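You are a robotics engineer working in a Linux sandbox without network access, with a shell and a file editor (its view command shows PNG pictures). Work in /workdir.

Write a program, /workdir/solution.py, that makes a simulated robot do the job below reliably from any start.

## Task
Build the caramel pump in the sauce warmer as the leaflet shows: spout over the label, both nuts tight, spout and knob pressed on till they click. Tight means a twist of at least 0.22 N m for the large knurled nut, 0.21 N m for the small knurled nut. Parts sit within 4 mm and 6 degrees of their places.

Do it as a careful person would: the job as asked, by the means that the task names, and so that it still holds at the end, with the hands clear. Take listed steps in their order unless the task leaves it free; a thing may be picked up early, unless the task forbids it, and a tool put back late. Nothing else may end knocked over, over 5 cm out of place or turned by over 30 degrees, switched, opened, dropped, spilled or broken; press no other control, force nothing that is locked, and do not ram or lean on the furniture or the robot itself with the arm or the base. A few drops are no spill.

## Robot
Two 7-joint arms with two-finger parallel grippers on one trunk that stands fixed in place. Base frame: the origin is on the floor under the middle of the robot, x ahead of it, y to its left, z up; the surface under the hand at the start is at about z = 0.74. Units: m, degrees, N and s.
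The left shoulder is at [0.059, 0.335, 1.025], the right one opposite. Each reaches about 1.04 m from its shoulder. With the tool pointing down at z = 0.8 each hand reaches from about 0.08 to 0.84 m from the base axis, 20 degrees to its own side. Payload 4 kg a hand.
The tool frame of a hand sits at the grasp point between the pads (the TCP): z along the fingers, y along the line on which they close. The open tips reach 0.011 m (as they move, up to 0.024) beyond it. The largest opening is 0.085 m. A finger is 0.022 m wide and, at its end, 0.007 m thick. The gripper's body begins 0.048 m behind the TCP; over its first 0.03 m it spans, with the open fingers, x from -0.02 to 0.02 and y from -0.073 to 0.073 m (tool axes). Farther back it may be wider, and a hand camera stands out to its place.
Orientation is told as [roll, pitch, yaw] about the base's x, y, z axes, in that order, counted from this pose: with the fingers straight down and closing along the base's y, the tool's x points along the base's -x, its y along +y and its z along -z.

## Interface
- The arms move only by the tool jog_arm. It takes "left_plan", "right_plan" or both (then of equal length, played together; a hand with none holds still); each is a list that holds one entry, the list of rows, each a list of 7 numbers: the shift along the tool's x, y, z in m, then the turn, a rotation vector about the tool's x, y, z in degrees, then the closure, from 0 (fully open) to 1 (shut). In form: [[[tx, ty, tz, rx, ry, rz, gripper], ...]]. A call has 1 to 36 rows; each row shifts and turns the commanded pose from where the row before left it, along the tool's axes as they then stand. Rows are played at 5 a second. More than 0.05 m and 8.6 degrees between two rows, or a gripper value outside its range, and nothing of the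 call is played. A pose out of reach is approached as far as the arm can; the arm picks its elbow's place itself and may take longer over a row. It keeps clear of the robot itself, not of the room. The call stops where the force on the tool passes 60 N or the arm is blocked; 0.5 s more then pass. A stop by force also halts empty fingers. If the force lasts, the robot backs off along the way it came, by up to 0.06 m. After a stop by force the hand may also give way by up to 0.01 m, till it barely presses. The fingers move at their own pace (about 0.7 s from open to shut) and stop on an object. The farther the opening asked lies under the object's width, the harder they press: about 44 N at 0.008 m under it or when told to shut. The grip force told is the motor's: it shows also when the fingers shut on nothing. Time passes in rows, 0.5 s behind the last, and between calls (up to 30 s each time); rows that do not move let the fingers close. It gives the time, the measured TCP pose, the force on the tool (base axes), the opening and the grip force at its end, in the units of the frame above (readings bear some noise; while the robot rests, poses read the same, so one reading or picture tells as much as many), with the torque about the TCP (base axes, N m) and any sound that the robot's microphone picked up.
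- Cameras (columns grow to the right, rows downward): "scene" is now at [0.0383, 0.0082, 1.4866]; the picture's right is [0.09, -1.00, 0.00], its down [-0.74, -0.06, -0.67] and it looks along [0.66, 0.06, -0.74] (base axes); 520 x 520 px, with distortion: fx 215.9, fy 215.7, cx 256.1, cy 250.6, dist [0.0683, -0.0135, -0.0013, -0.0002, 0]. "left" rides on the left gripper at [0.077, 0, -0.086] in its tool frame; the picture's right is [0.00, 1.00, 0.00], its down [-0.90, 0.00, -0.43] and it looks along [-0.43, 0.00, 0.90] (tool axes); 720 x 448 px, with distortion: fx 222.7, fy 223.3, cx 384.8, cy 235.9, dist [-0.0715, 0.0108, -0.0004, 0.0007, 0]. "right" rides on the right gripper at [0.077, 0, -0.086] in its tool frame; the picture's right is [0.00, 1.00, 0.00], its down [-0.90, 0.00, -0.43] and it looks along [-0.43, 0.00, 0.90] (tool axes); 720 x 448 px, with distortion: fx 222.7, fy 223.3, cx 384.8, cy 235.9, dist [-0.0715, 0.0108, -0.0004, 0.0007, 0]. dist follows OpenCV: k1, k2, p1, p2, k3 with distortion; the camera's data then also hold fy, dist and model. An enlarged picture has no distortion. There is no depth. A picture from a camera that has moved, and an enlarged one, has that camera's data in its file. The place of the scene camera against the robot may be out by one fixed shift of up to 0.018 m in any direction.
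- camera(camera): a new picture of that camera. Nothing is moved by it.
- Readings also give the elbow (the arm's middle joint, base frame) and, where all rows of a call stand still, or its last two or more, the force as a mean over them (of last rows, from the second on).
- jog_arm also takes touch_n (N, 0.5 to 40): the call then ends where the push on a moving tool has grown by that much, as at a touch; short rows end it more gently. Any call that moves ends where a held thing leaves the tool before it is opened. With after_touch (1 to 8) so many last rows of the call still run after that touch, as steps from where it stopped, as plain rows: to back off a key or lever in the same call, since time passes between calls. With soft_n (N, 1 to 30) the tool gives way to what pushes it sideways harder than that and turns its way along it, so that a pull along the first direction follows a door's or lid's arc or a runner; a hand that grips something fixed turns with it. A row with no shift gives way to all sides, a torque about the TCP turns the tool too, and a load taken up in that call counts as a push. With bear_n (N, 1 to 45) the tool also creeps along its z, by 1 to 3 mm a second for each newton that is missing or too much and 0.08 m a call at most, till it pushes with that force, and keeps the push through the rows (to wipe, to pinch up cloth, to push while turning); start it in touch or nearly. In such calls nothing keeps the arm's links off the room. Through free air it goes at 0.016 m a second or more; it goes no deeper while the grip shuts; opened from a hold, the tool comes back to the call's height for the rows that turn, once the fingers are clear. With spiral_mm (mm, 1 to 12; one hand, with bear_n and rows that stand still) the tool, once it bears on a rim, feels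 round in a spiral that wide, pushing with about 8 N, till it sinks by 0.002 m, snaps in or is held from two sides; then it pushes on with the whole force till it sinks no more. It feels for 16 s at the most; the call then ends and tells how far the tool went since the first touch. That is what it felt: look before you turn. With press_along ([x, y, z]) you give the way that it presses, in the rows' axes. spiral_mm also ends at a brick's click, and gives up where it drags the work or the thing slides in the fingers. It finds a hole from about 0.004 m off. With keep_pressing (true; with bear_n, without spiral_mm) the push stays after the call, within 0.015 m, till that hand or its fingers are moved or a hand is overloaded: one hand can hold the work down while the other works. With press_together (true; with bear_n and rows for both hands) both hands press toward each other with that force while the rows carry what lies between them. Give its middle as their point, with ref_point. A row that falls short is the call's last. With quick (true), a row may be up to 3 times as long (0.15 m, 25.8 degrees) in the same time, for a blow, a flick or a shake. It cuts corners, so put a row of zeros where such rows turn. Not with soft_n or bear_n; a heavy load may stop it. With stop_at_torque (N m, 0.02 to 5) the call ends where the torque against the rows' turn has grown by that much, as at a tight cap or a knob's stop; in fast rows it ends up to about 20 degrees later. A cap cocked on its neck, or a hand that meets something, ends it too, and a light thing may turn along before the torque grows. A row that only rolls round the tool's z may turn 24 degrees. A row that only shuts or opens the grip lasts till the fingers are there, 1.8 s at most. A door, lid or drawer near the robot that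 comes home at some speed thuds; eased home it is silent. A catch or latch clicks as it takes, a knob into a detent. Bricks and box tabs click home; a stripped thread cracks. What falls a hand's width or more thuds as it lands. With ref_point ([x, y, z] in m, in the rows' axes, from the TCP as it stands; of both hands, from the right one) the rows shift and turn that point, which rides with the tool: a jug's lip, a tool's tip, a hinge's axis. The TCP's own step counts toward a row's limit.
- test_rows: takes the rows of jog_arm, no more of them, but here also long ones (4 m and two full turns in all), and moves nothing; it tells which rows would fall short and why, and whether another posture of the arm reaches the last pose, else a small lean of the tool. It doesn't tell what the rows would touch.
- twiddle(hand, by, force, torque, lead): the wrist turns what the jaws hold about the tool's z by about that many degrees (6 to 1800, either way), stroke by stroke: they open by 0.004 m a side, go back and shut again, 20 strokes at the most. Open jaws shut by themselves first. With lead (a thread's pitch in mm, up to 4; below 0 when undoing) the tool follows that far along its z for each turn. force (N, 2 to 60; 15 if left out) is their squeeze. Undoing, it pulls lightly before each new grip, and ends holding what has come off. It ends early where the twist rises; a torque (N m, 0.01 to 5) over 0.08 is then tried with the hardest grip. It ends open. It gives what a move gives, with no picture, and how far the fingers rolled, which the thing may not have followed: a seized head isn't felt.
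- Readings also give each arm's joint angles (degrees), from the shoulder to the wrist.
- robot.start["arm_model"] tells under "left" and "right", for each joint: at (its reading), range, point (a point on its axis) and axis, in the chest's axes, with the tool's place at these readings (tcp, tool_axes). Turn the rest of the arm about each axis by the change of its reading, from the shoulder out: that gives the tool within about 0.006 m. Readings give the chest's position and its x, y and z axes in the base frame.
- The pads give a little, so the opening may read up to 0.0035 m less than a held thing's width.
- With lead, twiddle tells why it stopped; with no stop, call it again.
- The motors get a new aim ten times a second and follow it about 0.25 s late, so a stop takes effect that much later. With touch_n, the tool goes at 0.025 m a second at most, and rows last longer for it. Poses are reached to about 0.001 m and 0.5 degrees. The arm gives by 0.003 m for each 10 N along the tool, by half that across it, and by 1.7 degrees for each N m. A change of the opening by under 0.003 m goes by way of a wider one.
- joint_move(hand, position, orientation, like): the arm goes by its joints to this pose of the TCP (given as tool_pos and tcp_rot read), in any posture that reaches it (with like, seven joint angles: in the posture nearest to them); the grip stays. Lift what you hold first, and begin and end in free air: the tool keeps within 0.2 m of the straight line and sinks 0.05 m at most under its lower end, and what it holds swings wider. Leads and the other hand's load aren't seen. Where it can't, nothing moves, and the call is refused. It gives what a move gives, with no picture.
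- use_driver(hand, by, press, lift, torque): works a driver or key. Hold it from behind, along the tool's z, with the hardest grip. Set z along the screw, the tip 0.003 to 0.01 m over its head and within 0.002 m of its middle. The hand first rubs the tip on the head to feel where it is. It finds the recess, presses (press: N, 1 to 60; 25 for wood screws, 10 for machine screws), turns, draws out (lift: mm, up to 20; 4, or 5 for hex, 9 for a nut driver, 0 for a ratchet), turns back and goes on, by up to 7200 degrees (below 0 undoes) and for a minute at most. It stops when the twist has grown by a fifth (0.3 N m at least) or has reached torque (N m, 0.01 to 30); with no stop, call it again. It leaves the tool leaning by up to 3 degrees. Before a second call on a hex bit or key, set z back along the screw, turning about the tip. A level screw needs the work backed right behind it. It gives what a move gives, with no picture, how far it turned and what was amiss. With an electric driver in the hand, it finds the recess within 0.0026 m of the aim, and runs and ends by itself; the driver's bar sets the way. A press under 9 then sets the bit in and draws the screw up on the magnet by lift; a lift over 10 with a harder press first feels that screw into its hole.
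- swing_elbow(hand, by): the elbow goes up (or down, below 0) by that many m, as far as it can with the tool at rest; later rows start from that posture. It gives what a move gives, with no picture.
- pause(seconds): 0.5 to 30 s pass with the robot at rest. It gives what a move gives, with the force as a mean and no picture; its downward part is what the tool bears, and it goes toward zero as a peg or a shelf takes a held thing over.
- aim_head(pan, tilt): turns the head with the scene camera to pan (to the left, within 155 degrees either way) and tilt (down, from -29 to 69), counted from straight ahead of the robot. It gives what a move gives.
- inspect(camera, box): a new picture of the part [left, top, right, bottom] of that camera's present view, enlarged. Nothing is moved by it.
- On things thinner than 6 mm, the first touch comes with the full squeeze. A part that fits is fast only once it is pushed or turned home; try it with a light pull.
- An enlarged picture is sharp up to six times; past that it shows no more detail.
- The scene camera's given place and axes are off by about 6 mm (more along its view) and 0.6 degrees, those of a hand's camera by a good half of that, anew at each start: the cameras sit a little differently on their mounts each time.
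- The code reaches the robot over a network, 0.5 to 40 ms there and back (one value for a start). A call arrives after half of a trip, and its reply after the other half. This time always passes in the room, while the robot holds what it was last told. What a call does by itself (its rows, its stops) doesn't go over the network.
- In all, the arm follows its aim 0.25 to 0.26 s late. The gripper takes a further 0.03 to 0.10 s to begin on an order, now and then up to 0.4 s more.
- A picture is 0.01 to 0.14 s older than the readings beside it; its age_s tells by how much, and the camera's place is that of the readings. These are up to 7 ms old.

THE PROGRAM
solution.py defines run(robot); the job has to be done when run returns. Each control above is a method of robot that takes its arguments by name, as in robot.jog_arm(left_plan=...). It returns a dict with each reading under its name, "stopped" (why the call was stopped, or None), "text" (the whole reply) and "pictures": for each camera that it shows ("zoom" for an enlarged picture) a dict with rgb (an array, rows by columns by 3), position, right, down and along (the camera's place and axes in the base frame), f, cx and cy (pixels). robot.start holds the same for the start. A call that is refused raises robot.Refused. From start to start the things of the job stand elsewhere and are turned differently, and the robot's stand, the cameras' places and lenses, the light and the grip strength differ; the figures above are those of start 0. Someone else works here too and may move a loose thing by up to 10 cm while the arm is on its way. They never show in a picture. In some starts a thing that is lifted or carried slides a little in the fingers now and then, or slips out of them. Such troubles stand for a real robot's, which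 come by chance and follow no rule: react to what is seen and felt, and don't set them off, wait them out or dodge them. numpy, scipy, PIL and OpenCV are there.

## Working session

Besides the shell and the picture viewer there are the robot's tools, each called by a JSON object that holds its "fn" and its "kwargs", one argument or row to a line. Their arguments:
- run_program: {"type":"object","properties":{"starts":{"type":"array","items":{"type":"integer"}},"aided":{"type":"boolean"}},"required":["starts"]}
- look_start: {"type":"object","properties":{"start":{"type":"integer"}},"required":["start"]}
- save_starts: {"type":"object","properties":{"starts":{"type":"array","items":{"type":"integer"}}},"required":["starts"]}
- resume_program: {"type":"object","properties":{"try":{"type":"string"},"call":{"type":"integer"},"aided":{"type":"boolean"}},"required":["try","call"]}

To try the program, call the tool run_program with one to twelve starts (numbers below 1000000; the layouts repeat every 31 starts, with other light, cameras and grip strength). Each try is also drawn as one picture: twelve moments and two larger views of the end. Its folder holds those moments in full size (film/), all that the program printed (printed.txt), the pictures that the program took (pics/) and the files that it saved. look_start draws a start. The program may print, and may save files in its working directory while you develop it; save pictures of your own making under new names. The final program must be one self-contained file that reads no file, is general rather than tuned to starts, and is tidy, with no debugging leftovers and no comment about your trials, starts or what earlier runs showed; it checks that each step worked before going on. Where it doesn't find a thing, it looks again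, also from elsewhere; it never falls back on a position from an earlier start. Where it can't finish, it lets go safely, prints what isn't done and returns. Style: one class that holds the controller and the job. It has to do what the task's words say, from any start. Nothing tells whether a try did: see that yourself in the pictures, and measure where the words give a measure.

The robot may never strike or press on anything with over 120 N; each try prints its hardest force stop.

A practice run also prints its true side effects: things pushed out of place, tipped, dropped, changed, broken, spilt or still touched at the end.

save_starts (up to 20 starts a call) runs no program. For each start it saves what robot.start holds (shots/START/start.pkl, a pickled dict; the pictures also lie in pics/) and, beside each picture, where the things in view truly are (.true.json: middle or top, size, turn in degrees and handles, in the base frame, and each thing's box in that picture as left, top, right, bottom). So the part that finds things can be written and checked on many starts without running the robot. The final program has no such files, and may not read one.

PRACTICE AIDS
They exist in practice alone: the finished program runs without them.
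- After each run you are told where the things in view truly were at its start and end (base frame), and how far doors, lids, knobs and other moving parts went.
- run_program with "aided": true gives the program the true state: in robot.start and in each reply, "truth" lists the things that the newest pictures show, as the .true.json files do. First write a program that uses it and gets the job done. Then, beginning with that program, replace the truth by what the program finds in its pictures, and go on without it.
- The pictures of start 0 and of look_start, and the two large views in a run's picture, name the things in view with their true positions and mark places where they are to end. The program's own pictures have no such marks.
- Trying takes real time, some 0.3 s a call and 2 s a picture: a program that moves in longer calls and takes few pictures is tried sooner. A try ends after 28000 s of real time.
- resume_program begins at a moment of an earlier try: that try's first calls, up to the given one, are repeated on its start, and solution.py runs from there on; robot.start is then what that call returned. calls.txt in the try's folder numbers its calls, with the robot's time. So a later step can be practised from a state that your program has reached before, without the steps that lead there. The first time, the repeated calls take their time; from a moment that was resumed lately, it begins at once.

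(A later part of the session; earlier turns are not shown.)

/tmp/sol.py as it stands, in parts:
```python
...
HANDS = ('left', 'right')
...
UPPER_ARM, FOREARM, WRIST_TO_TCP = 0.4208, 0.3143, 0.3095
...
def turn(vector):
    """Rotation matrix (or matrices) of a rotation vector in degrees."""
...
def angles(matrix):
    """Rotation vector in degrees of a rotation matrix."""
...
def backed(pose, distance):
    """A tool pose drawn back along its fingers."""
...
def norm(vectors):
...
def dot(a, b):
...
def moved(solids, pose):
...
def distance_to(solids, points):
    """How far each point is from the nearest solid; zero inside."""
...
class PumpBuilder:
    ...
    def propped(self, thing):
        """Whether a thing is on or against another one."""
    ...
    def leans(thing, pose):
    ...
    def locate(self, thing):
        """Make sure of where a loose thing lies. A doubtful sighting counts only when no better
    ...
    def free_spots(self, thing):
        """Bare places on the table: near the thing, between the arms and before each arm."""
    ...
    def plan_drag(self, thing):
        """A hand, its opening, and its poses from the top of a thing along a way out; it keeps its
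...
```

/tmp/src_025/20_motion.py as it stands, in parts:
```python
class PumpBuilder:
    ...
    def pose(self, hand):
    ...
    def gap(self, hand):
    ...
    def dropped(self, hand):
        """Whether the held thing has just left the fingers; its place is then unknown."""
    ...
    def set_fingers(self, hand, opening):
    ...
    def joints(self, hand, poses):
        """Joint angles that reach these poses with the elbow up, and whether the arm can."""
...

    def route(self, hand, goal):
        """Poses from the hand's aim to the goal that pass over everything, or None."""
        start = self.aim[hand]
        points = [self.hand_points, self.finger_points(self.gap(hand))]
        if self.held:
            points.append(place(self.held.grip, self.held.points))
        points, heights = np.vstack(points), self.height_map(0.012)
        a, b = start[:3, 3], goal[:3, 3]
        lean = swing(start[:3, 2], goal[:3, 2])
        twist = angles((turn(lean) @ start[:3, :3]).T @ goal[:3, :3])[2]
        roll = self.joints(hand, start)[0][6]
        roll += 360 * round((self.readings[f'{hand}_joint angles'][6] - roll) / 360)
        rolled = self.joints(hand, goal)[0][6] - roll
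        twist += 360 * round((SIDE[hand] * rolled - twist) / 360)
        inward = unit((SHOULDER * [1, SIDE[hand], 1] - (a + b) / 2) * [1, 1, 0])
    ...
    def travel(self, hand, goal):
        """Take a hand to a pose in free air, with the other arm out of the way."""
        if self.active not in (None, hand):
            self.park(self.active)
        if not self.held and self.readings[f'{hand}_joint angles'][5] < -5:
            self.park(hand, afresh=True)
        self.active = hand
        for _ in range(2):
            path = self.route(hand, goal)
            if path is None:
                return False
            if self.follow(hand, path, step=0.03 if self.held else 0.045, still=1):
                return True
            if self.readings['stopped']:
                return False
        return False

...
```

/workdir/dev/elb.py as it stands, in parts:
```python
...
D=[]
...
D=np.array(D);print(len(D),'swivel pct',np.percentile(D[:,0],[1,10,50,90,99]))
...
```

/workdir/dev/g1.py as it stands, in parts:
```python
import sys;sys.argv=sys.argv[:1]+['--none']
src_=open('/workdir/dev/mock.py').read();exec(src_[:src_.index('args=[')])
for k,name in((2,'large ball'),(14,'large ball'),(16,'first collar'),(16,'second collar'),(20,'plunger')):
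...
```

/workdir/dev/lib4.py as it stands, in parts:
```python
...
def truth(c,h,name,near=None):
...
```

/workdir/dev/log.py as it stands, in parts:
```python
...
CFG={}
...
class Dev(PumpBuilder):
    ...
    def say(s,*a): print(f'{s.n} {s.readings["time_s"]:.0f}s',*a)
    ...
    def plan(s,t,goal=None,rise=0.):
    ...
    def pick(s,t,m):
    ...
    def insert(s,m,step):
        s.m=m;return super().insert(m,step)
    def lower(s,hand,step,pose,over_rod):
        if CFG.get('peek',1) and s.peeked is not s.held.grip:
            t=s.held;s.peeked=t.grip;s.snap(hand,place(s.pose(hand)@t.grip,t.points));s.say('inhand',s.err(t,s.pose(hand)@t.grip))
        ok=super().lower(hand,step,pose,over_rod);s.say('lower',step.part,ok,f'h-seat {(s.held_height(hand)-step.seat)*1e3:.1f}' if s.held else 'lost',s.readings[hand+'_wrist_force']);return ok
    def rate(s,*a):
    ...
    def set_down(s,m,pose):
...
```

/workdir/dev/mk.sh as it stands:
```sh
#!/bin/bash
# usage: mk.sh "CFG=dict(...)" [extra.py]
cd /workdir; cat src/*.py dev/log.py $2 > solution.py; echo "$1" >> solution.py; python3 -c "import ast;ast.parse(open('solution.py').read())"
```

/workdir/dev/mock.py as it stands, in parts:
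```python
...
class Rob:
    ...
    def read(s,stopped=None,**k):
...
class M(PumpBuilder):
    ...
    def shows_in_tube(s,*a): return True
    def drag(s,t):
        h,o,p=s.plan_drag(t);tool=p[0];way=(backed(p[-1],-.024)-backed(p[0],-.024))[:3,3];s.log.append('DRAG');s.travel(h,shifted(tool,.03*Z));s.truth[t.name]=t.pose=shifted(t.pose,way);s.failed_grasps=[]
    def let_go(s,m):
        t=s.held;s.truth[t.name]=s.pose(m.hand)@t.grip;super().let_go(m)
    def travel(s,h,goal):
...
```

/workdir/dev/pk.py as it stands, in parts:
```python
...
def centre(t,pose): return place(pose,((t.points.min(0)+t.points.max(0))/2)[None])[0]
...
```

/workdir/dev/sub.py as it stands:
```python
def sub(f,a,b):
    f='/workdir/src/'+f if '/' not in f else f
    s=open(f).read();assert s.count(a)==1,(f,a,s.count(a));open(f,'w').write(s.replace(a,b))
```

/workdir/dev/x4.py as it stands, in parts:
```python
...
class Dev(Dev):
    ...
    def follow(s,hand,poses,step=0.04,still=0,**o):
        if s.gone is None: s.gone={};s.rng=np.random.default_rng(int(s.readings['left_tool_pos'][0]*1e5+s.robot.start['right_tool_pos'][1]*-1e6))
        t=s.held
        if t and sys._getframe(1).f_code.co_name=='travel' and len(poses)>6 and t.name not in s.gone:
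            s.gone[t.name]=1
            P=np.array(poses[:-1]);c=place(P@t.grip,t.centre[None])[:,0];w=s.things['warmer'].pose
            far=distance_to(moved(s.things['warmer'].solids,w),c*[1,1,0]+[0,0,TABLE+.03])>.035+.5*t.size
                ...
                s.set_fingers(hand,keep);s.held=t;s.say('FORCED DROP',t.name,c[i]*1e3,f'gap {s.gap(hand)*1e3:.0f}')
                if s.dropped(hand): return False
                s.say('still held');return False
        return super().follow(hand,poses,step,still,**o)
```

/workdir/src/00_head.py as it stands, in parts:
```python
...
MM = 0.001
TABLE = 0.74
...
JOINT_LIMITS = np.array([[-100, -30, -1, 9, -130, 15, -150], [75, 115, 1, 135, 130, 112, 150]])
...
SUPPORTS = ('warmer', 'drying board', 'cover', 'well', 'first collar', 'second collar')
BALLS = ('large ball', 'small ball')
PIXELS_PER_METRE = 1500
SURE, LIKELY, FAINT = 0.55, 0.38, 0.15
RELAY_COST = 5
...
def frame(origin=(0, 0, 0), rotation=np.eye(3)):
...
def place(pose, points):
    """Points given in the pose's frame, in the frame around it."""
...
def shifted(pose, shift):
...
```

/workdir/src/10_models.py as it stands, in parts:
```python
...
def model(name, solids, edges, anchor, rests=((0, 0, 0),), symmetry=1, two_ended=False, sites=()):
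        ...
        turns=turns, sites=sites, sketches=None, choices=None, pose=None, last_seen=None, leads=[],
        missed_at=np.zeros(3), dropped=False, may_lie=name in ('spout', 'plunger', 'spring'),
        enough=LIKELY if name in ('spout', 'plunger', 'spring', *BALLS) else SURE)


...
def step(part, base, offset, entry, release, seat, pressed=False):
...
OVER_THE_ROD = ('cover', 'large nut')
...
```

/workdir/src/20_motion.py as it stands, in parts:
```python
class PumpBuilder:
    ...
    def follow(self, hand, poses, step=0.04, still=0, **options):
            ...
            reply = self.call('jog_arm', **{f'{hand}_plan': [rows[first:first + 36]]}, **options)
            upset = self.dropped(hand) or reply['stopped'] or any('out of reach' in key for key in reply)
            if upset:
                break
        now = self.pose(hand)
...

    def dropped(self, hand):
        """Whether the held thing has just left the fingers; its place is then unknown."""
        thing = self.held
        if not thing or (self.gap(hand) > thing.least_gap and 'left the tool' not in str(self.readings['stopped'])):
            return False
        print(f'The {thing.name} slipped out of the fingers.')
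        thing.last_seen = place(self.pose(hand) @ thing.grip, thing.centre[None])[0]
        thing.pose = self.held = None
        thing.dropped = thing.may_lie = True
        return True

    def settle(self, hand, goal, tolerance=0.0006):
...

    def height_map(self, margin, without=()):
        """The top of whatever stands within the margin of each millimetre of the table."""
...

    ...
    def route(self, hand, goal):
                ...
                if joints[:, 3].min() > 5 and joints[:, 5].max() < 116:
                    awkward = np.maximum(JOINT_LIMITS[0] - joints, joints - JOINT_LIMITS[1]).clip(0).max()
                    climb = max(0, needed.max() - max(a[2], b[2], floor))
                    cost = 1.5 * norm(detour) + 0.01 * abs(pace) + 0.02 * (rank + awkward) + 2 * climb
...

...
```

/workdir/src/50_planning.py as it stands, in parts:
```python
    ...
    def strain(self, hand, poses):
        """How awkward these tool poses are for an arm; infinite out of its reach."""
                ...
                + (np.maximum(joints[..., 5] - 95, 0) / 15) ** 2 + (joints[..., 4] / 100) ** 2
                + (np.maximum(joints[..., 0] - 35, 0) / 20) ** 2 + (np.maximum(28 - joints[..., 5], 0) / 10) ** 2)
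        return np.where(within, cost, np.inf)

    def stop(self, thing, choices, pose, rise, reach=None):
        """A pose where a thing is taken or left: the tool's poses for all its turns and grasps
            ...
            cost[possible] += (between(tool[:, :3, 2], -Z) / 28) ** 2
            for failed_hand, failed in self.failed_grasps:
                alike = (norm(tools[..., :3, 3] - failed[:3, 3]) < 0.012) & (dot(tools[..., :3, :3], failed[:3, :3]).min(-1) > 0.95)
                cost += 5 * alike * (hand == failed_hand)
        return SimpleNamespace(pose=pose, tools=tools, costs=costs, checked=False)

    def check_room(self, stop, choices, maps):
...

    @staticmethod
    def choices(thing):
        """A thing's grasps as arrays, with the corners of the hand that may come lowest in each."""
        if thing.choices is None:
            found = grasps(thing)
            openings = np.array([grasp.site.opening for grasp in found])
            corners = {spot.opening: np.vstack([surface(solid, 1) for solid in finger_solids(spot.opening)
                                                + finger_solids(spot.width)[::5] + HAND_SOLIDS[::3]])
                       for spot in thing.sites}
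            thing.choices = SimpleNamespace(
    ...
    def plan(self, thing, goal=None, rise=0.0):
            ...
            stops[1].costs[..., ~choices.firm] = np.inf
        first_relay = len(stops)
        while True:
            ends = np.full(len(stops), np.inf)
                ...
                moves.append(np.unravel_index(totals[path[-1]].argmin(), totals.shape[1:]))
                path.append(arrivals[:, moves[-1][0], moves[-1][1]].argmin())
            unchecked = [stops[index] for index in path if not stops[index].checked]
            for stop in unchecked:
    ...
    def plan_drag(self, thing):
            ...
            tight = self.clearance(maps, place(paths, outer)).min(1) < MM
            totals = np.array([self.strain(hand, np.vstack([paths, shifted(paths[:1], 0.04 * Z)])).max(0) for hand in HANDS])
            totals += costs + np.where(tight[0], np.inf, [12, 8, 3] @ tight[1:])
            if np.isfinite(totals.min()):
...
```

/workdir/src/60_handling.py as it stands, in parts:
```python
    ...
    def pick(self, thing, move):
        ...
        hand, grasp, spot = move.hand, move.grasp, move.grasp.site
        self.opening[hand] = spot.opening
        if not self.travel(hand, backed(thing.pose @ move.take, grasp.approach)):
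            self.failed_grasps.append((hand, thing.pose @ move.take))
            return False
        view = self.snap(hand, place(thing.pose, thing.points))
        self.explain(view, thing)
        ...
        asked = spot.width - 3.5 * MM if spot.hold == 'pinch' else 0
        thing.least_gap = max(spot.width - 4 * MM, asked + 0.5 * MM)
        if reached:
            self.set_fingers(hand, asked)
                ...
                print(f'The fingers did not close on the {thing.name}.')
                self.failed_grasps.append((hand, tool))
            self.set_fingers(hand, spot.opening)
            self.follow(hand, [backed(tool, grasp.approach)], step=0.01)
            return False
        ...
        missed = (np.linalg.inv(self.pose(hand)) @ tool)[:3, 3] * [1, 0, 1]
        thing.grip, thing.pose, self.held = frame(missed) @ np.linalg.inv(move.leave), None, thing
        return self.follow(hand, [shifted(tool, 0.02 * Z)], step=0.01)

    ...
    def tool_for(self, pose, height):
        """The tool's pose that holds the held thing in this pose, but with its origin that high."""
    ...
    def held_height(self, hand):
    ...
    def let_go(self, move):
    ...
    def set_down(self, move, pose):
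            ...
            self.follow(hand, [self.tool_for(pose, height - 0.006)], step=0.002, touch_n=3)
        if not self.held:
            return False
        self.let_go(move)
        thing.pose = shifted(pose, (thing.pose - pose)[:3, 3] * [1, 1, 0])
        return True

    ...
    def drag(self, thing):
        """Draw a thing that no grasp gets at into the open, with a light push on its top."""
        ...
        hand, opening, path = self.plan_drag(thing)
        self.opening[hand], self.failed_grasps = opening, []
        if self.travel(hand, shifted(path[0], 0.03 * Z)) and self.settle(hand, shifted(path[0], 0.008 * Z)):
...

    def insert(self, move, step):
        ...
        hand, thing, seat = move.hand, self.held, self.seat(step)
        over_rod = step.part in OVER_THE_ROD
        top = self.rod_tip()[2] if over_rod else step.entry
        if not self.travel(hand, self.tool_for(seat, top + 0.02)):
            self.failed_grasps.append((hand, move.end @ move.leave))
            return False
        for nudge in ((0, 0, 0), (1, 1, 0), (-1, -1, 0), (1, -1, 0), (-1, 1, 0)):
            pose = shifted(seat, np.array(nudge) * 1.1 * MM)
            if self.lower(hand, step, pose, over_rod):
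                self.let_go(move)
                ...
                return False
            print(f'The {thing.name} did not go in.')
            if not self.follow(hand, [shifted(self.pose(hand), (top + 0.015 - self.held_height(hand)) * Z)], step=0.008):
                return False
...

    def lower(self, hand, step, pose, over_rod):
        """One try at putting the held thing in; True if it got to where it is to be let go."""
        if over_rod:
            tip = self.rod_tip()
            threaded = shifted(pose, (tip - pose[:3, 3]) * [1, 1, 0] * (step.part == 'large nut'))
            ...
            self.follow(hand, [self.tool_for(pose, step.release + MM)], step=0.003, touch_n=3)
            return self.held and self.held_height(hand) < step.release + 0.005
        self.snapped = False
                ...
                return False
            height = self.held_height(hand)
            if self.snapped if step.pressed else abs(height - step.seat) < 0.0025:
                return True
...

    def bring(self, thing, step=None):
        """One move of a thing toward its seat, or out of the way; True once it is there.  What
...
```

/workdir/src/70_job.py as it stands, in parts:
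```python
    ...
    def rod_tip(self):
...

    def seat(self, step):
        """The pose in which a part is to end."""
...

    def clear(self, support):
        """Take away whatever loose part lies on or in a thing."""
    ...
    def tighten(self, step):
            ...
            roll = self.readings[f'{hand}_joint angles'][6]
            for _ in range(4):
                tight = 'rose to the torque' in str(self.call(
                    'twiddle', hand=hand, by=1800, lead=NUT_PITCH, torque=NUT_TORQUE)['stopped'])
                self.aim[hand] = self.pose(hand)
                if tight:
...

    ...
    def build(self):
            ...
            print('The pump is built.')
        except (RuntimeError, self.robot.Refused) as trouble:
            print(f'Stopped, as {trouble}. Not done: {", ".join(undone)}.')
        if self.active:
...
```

```bash
cd /workdir/dev && cat >> elb.py <<'EOF'
e,j5,j6=np.radians(D[:,[4,5,6]].T)
beta=np.arctan2(UPPER_ARM*np.sin(e),FOREARM+UPPER_ARM*np.cos(e))
L=np.degrees(np.arccos(np.cos(beta)*np.cos(j6)-np.sin(beta)*np.sin(j6)*np.cos(j5))-beta)
print('---');seen=set()
for r,l in zip(D,L):
    k=(r[15],r[16]//25)
    if (l<6 or r[13]<8) and k not in seen: seen.add(k);print(r[15:].astype(int),'L',round(l),'sw',round(r[0]),'nom',r[4:8].round().astype(int),'real j6',round(r[13]))
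h=D[(np.abs(D[:,5])>80)&(D[:,6]>70)];print('horizontal L',np.percentile(L[(np.abs(D[:,5])>80)&(D[:,6]>70)],[0,5,25,50,75]).round(),np.percentile(h[:,13],[0,5,25,50,75]))
EOF
python3 elb.py | sed -n '/---/,$p' | head -40
```

```text
---
[  3 387] L -2 sw 51 nom [ 116 -101   46  -24] real j6 -2
[11 86] L 7 sw -13 nom [ 123   71   19 -105] real j6 8
[127 133] L -6 sw 62 nom [ 128 -102   47   -6] real j6 -14
[127 152] L -5 sw 4 nom [ 128 -100   47   -8] real j6 44
[127 176] L -5 sw 5 nom [ 128 -101   46   -8] real j6 43
[127 200] L -9 sw 1 nom [ 126 -107   47   -4] real j6 47
[127 225] L -9 sw 2 nom [ 126 -107   47   -4] real j6 46
[127 250] L -10 sw -2 nom [ 128 -108   47   -3] real j6 50
[127 275] L -4 sw 27 nom [ 128 -100   46   -7] real j6 22
horizontal L [ 7. 18. 26. 34. 38.] [11.4  21.18 34.1  40.1  58.8 ]
```

```bash
cd /workdir && cat > /tmp/e3.py <<'EOF'
import sys; sys.path.insert(0,'/workdir/dev')
from sub import sub
# slip as an interruption
sub('src/20_motion.py',"""            upset = self.dropped(hand) or reply['stopped'] or any('out of reach' in key for key in reply)
            if upset:
""","""            self.check_hold(hand)
            upset = reply['stopped'] or any('out of reach' in key for key in reply)
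            if upset:
""")
sub('src/20_motion.py',"""    def dropped(self, hand):
        \"\"\"Whether the held thing has just left the fingers; its place is then unknown.\"\"\"
        thing = self.held
        if not thing or (self.gap(hand) > thing.least_gap and 'left the tool' not in str(self.readings['stopped'])):
            return False
        print(f'The {thing.name} slipped out of the fingers.')
        thing.last_seen = place(self.pose(hand) @ thing.grip, thing.centre[None])[0]
        thing.pose = self.held = None
        thing.dropped = thing.may_lie = True
        return True
""","""    def check_hold(self, hand):
        \"\"\"Break off if the held thing has just left the fingers; its place is then unknown.\"\"\"
        thing, lost = self.held, 'left the tool' in str(self.readings['stopped'])
        if thing and (lost or self.gap(hand) < thing.least_gap):
            thing.last_seen = place(self.pose(hand) @ thing.grip, thing.centre[None])[0]
            thing.pose, thing.dropped, thing.may_lie = None, True, True
            self.held, self.aim[hand] = None, self.pose(hand)
            self.set_fingers(hand, thing.grip_opening)
            raise InterruptedError(f'The {thing.name} slipped out of the fingers.')
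""")
sub('src/20_motion.py',"""    def height_map(self""","""    @staticmethod
    def least_bend(joints):
        \"\"\"The bend left in the wrist should the elbow swing round; at zero the wrist flips over.\"\"\"
        elbow, twist, bend = np.radians(np.moveaxis(joints[..., 3:6], -1, 0))
        cone = np.arctan2(UPPER_ARM * np.sin(elbow), FOREARM + UPPER_ARM * np.cos(elbow))
        cosine = np.cos(cone) * np.cos(bend) - np.sin(cone) * np.sin(bend) * np.cos(twist)
        return np.degrees(np.arccos(cosine) - cone)

    def height_map(self""")
sub('src/20_motion.py',"""                    awkward = np.maximum(JOINT_LIMITS[0] - joints, joints - JOINT_LIMITS[1]).clip(0).max()
""","""                    beyond = np.maximum(JOINT_LIMITS[0] - joints, joints - JOINT_LIMITS[1])
                    awkward = max(0, beyond.max(), 10 - self.least_bend(joints).min())
""")
sub('src/50_planning.py',"""                + (np.maximum(joints[..., 0] - 35, 0) / 20) ** 2 + (np.maximum(28 - joints[..., 5], 0) / 10) ** 2)
""","""                + (np.maximum(joints[..., 0] - 35, 0) / 20) ** 2
                + (np.maximum(28 - self.least_bend(joints), 0) / 10) ** 2)
""")
sub('src/60_handling.py',"""        thing.least_gap = max(spot.width - 4 * MM, asked + 0.5 * MM)
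""","""        thing.least_gap, thing.grip_opening = max(spot.width - 4 * MM, asked + 0.5 * MM), spot.opening
""")
sub('src/60_handling.py',"""        if not self.held:
            return False
        self.let_go(move)
""","""        self.let_go(move)
""")
sub('src/60_handling.py',"""            self.failed_grasps.append((hand, move.end @ move.leave))
            return False
        for nudge""","""            return False
        for nudge""")
sub('src/60_handling.py',"""            if not self.held:
                return False
            print(f'The {thing.name} did not go in.')
""","""            print(f'The {thing.name} did not go in.')
""")
sub('src/60_handling.py',"return self.held and self.held_height(hand) <","return self.held_height(hand) <")
sub('src/60_handling.py',"""            if not self.held:
                return False
            height = self.held_height(hand)
""","""            height = self.held_height(hand)
""")
s=open('/workdir/src/60_handling.py').read()
s=s[:s.index("    def bring(self")]+'''    def carry(self, thing, move, step):
        """Take a thing and leave it as planned; if that fails, put it back or at least down."""
        hand = move.hand
        try:
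            if not self.pick(thing, move):
                return False
            if self.insert(move, step) if step and move.final else self.set_down(move, move.end):
                return True
            self.failed_grasps += [(hand, pose @ move.leave) for pose in (move.origin, move.end)]
            return False
        finally:
            if self.held and not self.set_down(move, move.origin):
                below = self.tool_for(self.pose(hand) @ thing.grip, TABLE)
                self.follow(hand, [below], step=0.005, touch_n=3)
                self.let_go(move)

    def bring(self, thing, step=None):
        """One move of a thing toward its seat, or out of the way; True once it is there."""
        self.locate(thing)
        goal, rise = None, 0
        if step:
            goal = shifted(self.seat(step), (step.release - step.seat) * Z)
            rise = self.threshold(step) + 0.025 - step.release
        move = self.plan(thing, goal, rise)
        if move is None or thing.misses > 3:
            self.drag(thing)
            return False
        try:
            return self.carry(thing, move, step) and move.final
        except InterruptedError as slip:
            print(slip)
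            return False
'''
open('/workdir/src/60_handling.py','w').write(s)
sub('src/60_handling.py',"""        over_rod = step.part in OVER_THE_ROD
        top = self.rod_tip()[2] if over_rod else step.entry
""","""        top = self.threshold(step)
""")
sub('src/60_handling.py',"self.lower(hand, step, pose, over_rod)","self.lower(hand, step, pose)")
sub('src/60_handling.py',"def lower(self, hand, step, pose, over_rod)","def lower(self, hand, step, pose)")
sub('src/60_handling.py',"        if over_rod:\n","        if step.part in OVER_THE_ROD:\n")
sub('src/70_job.py',"""    def seat(self, step):""","""    def threshold(self, step):
        \"\"\"The height that a part has to clear on its way to its seat.\"\"\"
        return self.rod_tip()[2] if step.part in OVER_THE_ROD else step.entry

    def seat(self, step):""")
sub('src/60_handling.py',"""            self.failed_grasps.append((hand, thing.pose @ move.take))
""","""            self.failed_grasps.append((hand, thing.pose @ move.take))
            thing.misses += 1
""")
sub('src/60_handling.py',"""                self.failed_grasps.append((hand, tool))
""","""                self.failed_grasps.append((hand, tool))
                thing.misses += 1
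""")
sub('src/60_handling.py',"self.opening[hand], self.failed_grasps = opening, []","self.opening[hand], thing.misses = opening, 0")
sub('src/60_handling.py',"""        thing.grip, thing.pose, self.held = frame(missed) @ np.linalg.inv(move.leave), None, thing
""","""        thing.grip = frame(missed) @ np.linalg.inv(move.leave)
        thing.pose, thing.misses, self.held = None, 0, thing
""")
sub('src/10_models.py',"missed_at=np.zeros(3), dropped","missed_at=np.zeros(3), misses=0, dropped")
# planner: where a final move may start
sub('src/50_planning.py',"""        first_relay = len(stops)
""","""            stops[0].square = self.lies_square(thing)
        first_relay = len(stops)
""")
sub('src/50_planning.py',"""        return SimpleNamespace(pose=pose, tools=tools, costs=costs, checked=False)
""","""        square = thing.name not in HEAVY or pose[2, 2] > 0.99
        return SimpleNamespace(pose=pose, tools=tools, costs=costs, square=square, checked=False)

    def lies_square(self, thing):
        \"\"\"Whether a thing can be taken so that it is known well enough how it sits in the hand.\"\"\"
        on_its_side = abs(thing.pose[2, 2]) < 0.5
        return not (self.leans(thing, thing.pose) or on_its_side and self.propped(thing))
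""")
sub('src/50_planning.py',"stops[0].square = self.lies_square(thing)","stops[0].square &= self.lies_square(thing)")
sub('src/50_planning.py',"""            for _ in range(4):
                arrivals = costs + values[:, None, None]
                totals = costs + arrivals.min(0) + choices.costs + RELAY_COST
""","""            firsts = [0 if stop.square or goal is None else first_relay for stop in stops]
            for _ in range(5):
                arrivals = costs + values[:, None, None]
                onward = {first: arrivals[first:].min(0, initial=np.inf) for first in {*firsts}}
                totals = costs + [onward[first] for first in firsts] + choices.costs + RELAY_COST
""")
sub('src/50_planning.py',"""                path.append(arrivals[:, moves[-1][0], moves[-1][1]].argmin())
""","""                first = firsts[path[-1]]
                path.append(first + arrivals[first:, moves[-1][0], moves[-1][1]].argmin())
""")
sub('src/00_head.py',"BALLS = ('large ball', 'small ball')\n","BALLS = ('large ball', 'small ball')\nHEAVY = ('well', 'body')\n")
sub('/workdir/dev/log.py',"def lower(s,hand,step,pose,over_rod):","def lower(s,hand,step,pose):")
sub('/workdir/dev/log.py',"super().lower(hand,step,pose,over_rod)","super().lower(hand,step,pose)")
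sub('/workdir/dev/x4.py',"                if s.dropped(hand): return False\n","                s.check_hold(hand)\n")
sub('/workdir/dev/mock.py',"s.failed_grasps=[]","t.misses=0")
EOF
python3 /tmp/e3.py && sed -n '/def plan(self/,/def ways_out/p' src/50_planning.py
```

```text
    def plan(self, thing, goal=None, rise=0.0):
        """The next move that brings a thing to the goal, or else to a bare place: straight there
        if a grasp suits both ends, or first to the table to be taken anew; None if there is none."""
        choices = self.choices(thing)
        maps = self.room_maps(thing)
        stops = [self.stop(thing, choices, thing.pose, 0.05)]
        if goal is not None:
            stops.append(self.stop(thing, choices, goal, rise))
            stops[1].costs[..., ~choices.firm] = np.inf
            stops[0].square &= self.lies_square(thing)
        first_relay = len(stops)
        while True:
            ends = np.full(len(stops), np.inf)
            ends[1:2 if goal is not None else None] = 0
            costs = np.array([stop.costs.min(1) for stop in stops])
            costs[first_relay:] += np.array([2 * norm(stop.pose[:2, 3] - thing.pose[:2, 3])
                                             for stop in stops[first_relay:]]).reshape(-1, 1, 1)
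            values, switch = ends, np.array([[0.7 * (hand != self.active)] for hand in HANDS])
            firsts = [0 if stop.square or goal is None else first_relay for stop in stops]
            for _ in range(5):
                arrivals = costs + values[:, None, None]
                onward = {first: arrivals[first:].min(0, initial=np.inf) for first in {*firsts}}
                totals = costs + [onward[first] for first in firsts] + choices.costs + RELAY_COST
                values = np.minimum(ends, totals.min((1, 2)))
            totals[0] += switch
            path, moves = [0], []
            while np.isfinite(values[0]) and ends[path[-1]] and len(path) < 6:
                moves.append(np.unravel_index(totals[path[-1]].argmin(), totals.shape[1:]))
                first = firsts[path[-1]]
                path.append(first + arrivals[first:, moves[-1][0], moves[-1][1]].argmin())
            unchecked = [stops[index] for index in path if not stops[index].checked]
            for stop in unchecked:
                self.check_room(stop, choices, maps)
            if unchecked:
                continue
            if len(stops) > first_relay or values[0] < 3 * RELAY_COST:
                break
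            for spot in self.free_spots(thing):
                for rest in thing.rests:
                    sweep = 360 / (thing.symmetry if abs(rest[2, 2]) > 0.99 else 1)
                    stops += [self.stop(thing, choices, frame([*spot, TABLE], turn(yaw * Z)) @ rest, 0.05)
                              for yaw in np.arange(0, sweep, 45)]
        if not moves:
            return None
        hand, index = moves[0]
        take, leave = (thing.turns[stops[i].costs[hand, :, index].argmin()] @ choices.poses[index] for i in path[:2])
        return SimpleNamespace(hand=HANDS[hand], grasp=choices.grasps[index], take=take, leave=leave,
                               end=stops[path[1]].pose, final=not ends[path[1]])

    def ways_out(self, thing):
```

```bash
cd /workdir && cat > /tmp/e4.py <<'EOF'
import sys; sys.path.insert(0,'/workdir/dev')
from sub import sub
sub('src/60_handling.py',"""            self.failed_grasps.append((hand, thing.pose @ move.take))
            thing.misses += 1
""","""            self.failed_grasps.append((hand, thing.pose @ move.take))
""")
sub('src/60_handling.py',"""                self.failed_grasps.append((hand, tool))
                thing.misses += 1
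""","""                self.failed_grasps.append((hand, tool))
""")
sub('src/60_handling.py',"""        self.opening[hand] = spot.opening
        if not self.travel(hand, backed(thing""","""        self.opening[hand] = spot.opening
        thing.misses += 1
        if not self.travel(hand, backed(thing""")
sub('src/60_handling.py',"""        thing.pose, thing.misses, self.held = None, 0, thing
        return self.follow(hand, [shifted(tool, 0.02 * Z)], step=0.01)
""","""        thing.pose, self.held = None, thing
        if not self.follow(hand, [shifted(tool, 0.02 * Z)], step=0.005, touch_n=20):
            return False
        thing.misses = 0
        return True
""")
sub('src/60_handling.py',"""            if not self.pick(thing, move):
                return False
            if self.insert(move, step) if step and move.final else self.set_down(move, move.end):
                return True
            self.failed_grasps += [(hand, pose @ move.leave) for pose in (move.origin, move.end)]
            return False
""","""            done = self.pick(thing, move) and (
                self.insert(move, step) if step and move.final else self.set_down(move, move.end))
            if self.held:
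                self.failed_grasps += [(hand, pose @ move.leave) for pose in (move.origin, move.end)]
            return done
""")
sub('src/60_handling.py',"""            print(slip)
""","""            print(slip)
            self.failed_grasps.append((move.hand, move.origin @ move.leave))
""")
sub('src/70_job.py',"except (RuntimeError, self.robot.Refused) as trouble:\n            print(f'Stopped, as {trouble}. Not","except (RuntimeError, self.robot.Refused) as trouble:\n            print(f'Stopped, as {trouble}. Not")
EOF
python3 /tmp/e4.py; cat > dev/x5.py <<'EOF'

# lay parts on their sides or heads first, to practise the recovery
class Dev(Dev):
    def install(s,step):
        global HEAVY
        t=s.things[step.part];rng=np.random.default_rng(int(-1e6*s.robot.start['right_tool_pos'][1])+s.n)
        if rng.random()<CFG['lay'].get(t.name,0):
            s.clear(t);s.locate(t);k=1+rng.integers(len(t.rests)-1);HEAVY=();s.say('LAY',t.name,k)
            spot=s.free_spots(t)[rng.choice([0,0,2,3])];goal=frame([*spot,TABLE],turn(rng.uniform(0,360)*Z))@t.rests[k]
            for _ in range(3):
                m=s.plan(t,goal,.05)
                try:
                    if m is None or s.carry(t,m,None) and m.final: break
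                except InterruptedError as e: print(e)
                s.locate(t)
            HEAVY=('well','body');s.say('LAID');s.failed_grasps=[]
            if t.pose is not None: t.last_seen=place(t.pose,t.centre[None])[0]
            t.pose,t.dropped,t.may_lie=None,True,True
        super().install(step)
EOF
(timeout 560 python3 dev/mock.py -drop 1 0 3 5 7 9 11 2>&1 | cut -c1-520 > /tmp/m0.txt &) ; timeout 560 python3 dev/mock.py -drop 2 13 15 19 21 23 27 2>&1 | cut -c1-520; sleep 20; cat /tmp/m0.txt
```

```text
13 well:l0>0 well:l40>50* well:l0>0 body:l0>0 sall:r10>10 sall:l0>0 lall:l20>20 sing:l0>0 sing:l0>0 pger:l0>0 pger:l10>10 cver:l0>0 cver:l10>10 snut:l10>10 snut:r45>45* snut:r50>40 lnut:r20>20 lnut:r45>45* lnut:r50>40 sout:r15>15m* sout:l7>90 sout:r0>97 flar:l10>10 flar:r40>50 slar:l0>0 slar:l0>0 knob:l10>10 | 1113s 405c 118p plan178s  
15 well:l0>0 well:l30>60* well:r40>50* well:r0>0 body:l0>0 body:l48>45* body:l0>0 sall:r10>10 sall:r0>0 lall:l10>10 sing:r10>10 sing:r15>75 pger:r10>10 pger:r10>10 cver:l0>0 cver:l10>10 snut:r20>20 snut:r45>45* snut:r40>50 lnut:l0>0 lnut:l30>61* lnut:l40>50 sout:r0>0* sout:l7>90 sout:r7>90 flar:r10>10 flar:r15>15 slar:r10>10 slar:r10>10 knob:r10>10 knob:r10>10 | 1160s 442c 125p plan180s  
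Still running in the background as job /tmp/bash_jobs.1000/231f097b27e2 (pid 8436).
```

```bash
sleep 25; cat /tmp/m0.txt; cat /tmp/bash_jobs.1000/231f097b27e2/stdout | tail -n +3 | head -3; cd /workdir; dev/mk.sh "CFG=dict(limit=3600,peek=0,p=.35,drop={'well':.3,'body':.3},lay={'well':.5,'body':.5,'knob':.3,'large nut':.3,'first collar':.3,'plunger':.3})" "dev/x4.py dev/x5.py"; tail -1 solution.py
```

```text
0 well:l0>0 well:r40>50* well:l0>0 body:l0>0 DRAG DRAG DRAG DRAG DRAG DRAG DRAG DRAG DRAG DRAG DRAG DRAG DRAG DRAG DRAG | 339s 117c 61p plan10s ['Stopped, as the body would not go into its place. Not done: body, small ball, large ball, spring, plunger, cover, small nut, large nut, spout, first collar, second collar, knob.'] ['no travel body drag']
3 well:l0>0 well:r15>75* well:l0>0 body:l15>15 body:l18>75* body:l15>15 sall:l0>0 sall:l0>0 lall:r0>0 lall:r0>0 sing:r10>10 sing:r15>75 pger:r10>10 pger:r10>10 cver:l0>0 DRAG cver:l0>0 snut:l0>0 snut:l42>50 lnut:r10>10 lnut:r20>20 sout:l7>90 sout:r7>90 flar:r0>0 flar:r10>10 slar:r0>0 slar:l45>45 knob:r10>10 knob:r21>75 | 1088s 410c 122p plan141s  ['no travel large nut look']
0 well:l0>0 well:r40>50* well:l0>0 body:l0>0 DRAG DRAG DRAG DRAG DRAG DRAG DRAG DRAG DRAG DRAG DRAG DRAG DRAG DRAG DRAG | 339s 117c 61p plan10s ['Stopped, as the body would not go into its place. Not done: body, small ball, large ball, spring, plunger, cover, small nut, large nut, spout, first collar, second collar, knob.'] ['no travel body drag']
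3 well:l0>0 well:r15>75* well:l0>0 body:l15>15 body:l18>75* body:l15>15 sall:l0>0 sall:l0>0 lall:r0>0 lall:r0>0 sing:r10>10 sing:r15>75 pger:r10>10 pger:r10>10 cver:l0>0 DRAG cver:l0>0 snut:l0>0 snut:l42>50 lnut:r10>10 lnut:r20>20 sout:l7>90 sout:r7>90 flar:r0>0 flar:r10>10 slar:r0>0 slar:l45>45 knob:r10>10 knob:r21>75 | 1088s 410c 122p plan141s  ['no travel large nut look']
CFG=dict(limit=3600,peek=0,p=.35,drop={'well':.3,'body':.3},lay={'well':.5,'body':.5,'knob':.3,'large nut':.3,'first collar':.3,'plunger':.3})
```

```bash
cd /workdir && export OMP_NUM_THREADS=1 OPENBLAS_NUM_THREADS=1; python3 - <<'EOF'
import re
s=open('dev/mock.py').read()
s=s.replace("""    def drag(s,t):
""","""    def drag(s,t):
        if V: print('drag',t.name,t.pose[:3,3],angles(t.pose[:3,:3]),{n:round(1e3*distance_to(moved(s.things[n].solids,q),place(t.pose,t.points)).min()) for n,q in s.truth.items() if n!=t.name and distance_to(moved(s.things[n].solids,q),place(t.pose,t.points)).min()<.08});pickle.dump((s.truth,s.aim,t.name),open('/tmp/dragcase.pkl','wb'));print([(h,p[0][:3,3],s.joints(h,p[0])[0].round()) for h,o,p in [s.plan_drag(t)]]);sys.exit()
""")
open('/tmp/mockv.py','w').write("import sys;sys.path.insert(0,'/workdir/dev')\n"+s)
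EOF
time python3 /tmp/mockv.py -v -drop 1 0 2>&1 | tail -4 | cut -c1-300
```

```text
body left [0.55 0.44 0.74] [0.61 0.04 0.76] True [-10.  39.   0.  87.  -0.  54. -53.] [  27.   55.    0.   51.   -0.   75. -117.] [ 28.   0. 104.] 0.0
The body slipped out of the fingers.
drag body [0.76 0.03 0.76] [68.23 76.3  72.41] {'leaflet': 23, 'knob': 61, 'first collar': 19, 'warmer': 44}
[('right', array([0.82, 0.06, 0.81]), array([26., 69.,  0., 40., -8., 39.,  9.]))]
real	0m33.629s
user	0m26.653s
sys	0m5.308s
```

```bash
cd /workdir && cat > /tmp/e5.py <<'EOF'
import sys; sys.path.insert(0,'/workdir/dev')
from sub import sub
sub('src/20_motion.py',"""    def route(self, hand, goal):
        \"\"\"Poses from the hand's aim to the goal that pass over everything, or None.\"\"\"
""","""    def route(self, hand, goal, margin):
        \"\"\"Poses from the hand's aim to the goal that pass over or by everything, or None.\"\"\"
""")
sub('src/20_motion.py',"self.height_map(0.012)","self.height_map(margin)")
sub('src/20_motion.py',"path = self.route(hand, goal)\n","path = self.route(hand, goal, 0.012) or self.route(hand, goal, 0.004)\n")
sub('src/50_planning.py',"""            for failed_hand, failed in self.failed_grasps:
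                alike = (norm(tools[..., :3, 3] - failed[:3, 3]) < 0.012) & (dot(tools[..., :3, :3], failed[:3, :3]).min(-1) > 0.95)
                cost += 5 * alike * (hand == failed_hand)
""","""            cost[possible] += self.misgiving(hand, tool)
""")
sub('src/50_planning.py',"""    def stop(self, thing""","""    def misgiving(self, hand, poses):
        \"\"\"A cost for tool poses that are like those in which this hand has just failed.\"\"\"
        return sum(5 * (norm(poses[:, :3, 3] - failed[:3, 3]) < 0.012)
                   * (dot(poses[:, :3, :3], failed[:3, :3]).min(-1) > 0.95)
                   for failed_hand, failed in self.failed_grasps if failed_hand == hand)

    def stop(self, thing""")
sub('src/50_planning.py',"""            totals = np.array([self.strain(hand, np.vstack([paths, shifted(paths[:1], 0.04 * Z)])).max(0) for hand in HANDS])
""","""            needed = np.vstack([paths, shifted(paths[:1], 0.04 * Z)])
            totals = np.array([self.strain(hand, needed).max(0) + self.misgiving(hand, tools)
                               for hand in HANDS])
""")
sub('src/60_handling.py',"""        self.opening[hand], thing.misses = opening, 0
""","""        self.opening[hand], thing.misses = opening, 0
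        self.failed_grasps.append((hand, path[0]))
""")
EOF
python3 /tmp/e5.py; export OMP_NUM_THREADS=1 OPENBLAS_NUM_THREADS=1; time timeout 400 python3 dev/mock.py -drop 1 0 2>&1 | cut -c1-600;  dev/mk.sh "CFG=dict(limit=3600,peek=0,p=.35,drop={'well':.3,'body':.3},lay={'well':.5,'body':.5,'knob':.3,'large nut':.3,'first collar':.3,'plunger':.3})" "dev/x4.py dev/x5.py"
```

```text
0 well:l0>0 well:r40>50* well:l0>0 body:l0>0 DRAG DRAG DRAG DRAG DRAG DRAG DRAG DRAG DRAG DRAG DRAG DRAG DRAG DRAG DRAG | 343s 119c 61p plan11s ['Stopped, as the body would not go into its place. Not done: body, small ball, large ball, spring, plunger, cover, small nut, large nut, spout, first collar, second collar, knob.'] ['HIT leaflet by hand, doing body']
real	1m53.502s
user	1m21.983s
sys	0m28.297s
```

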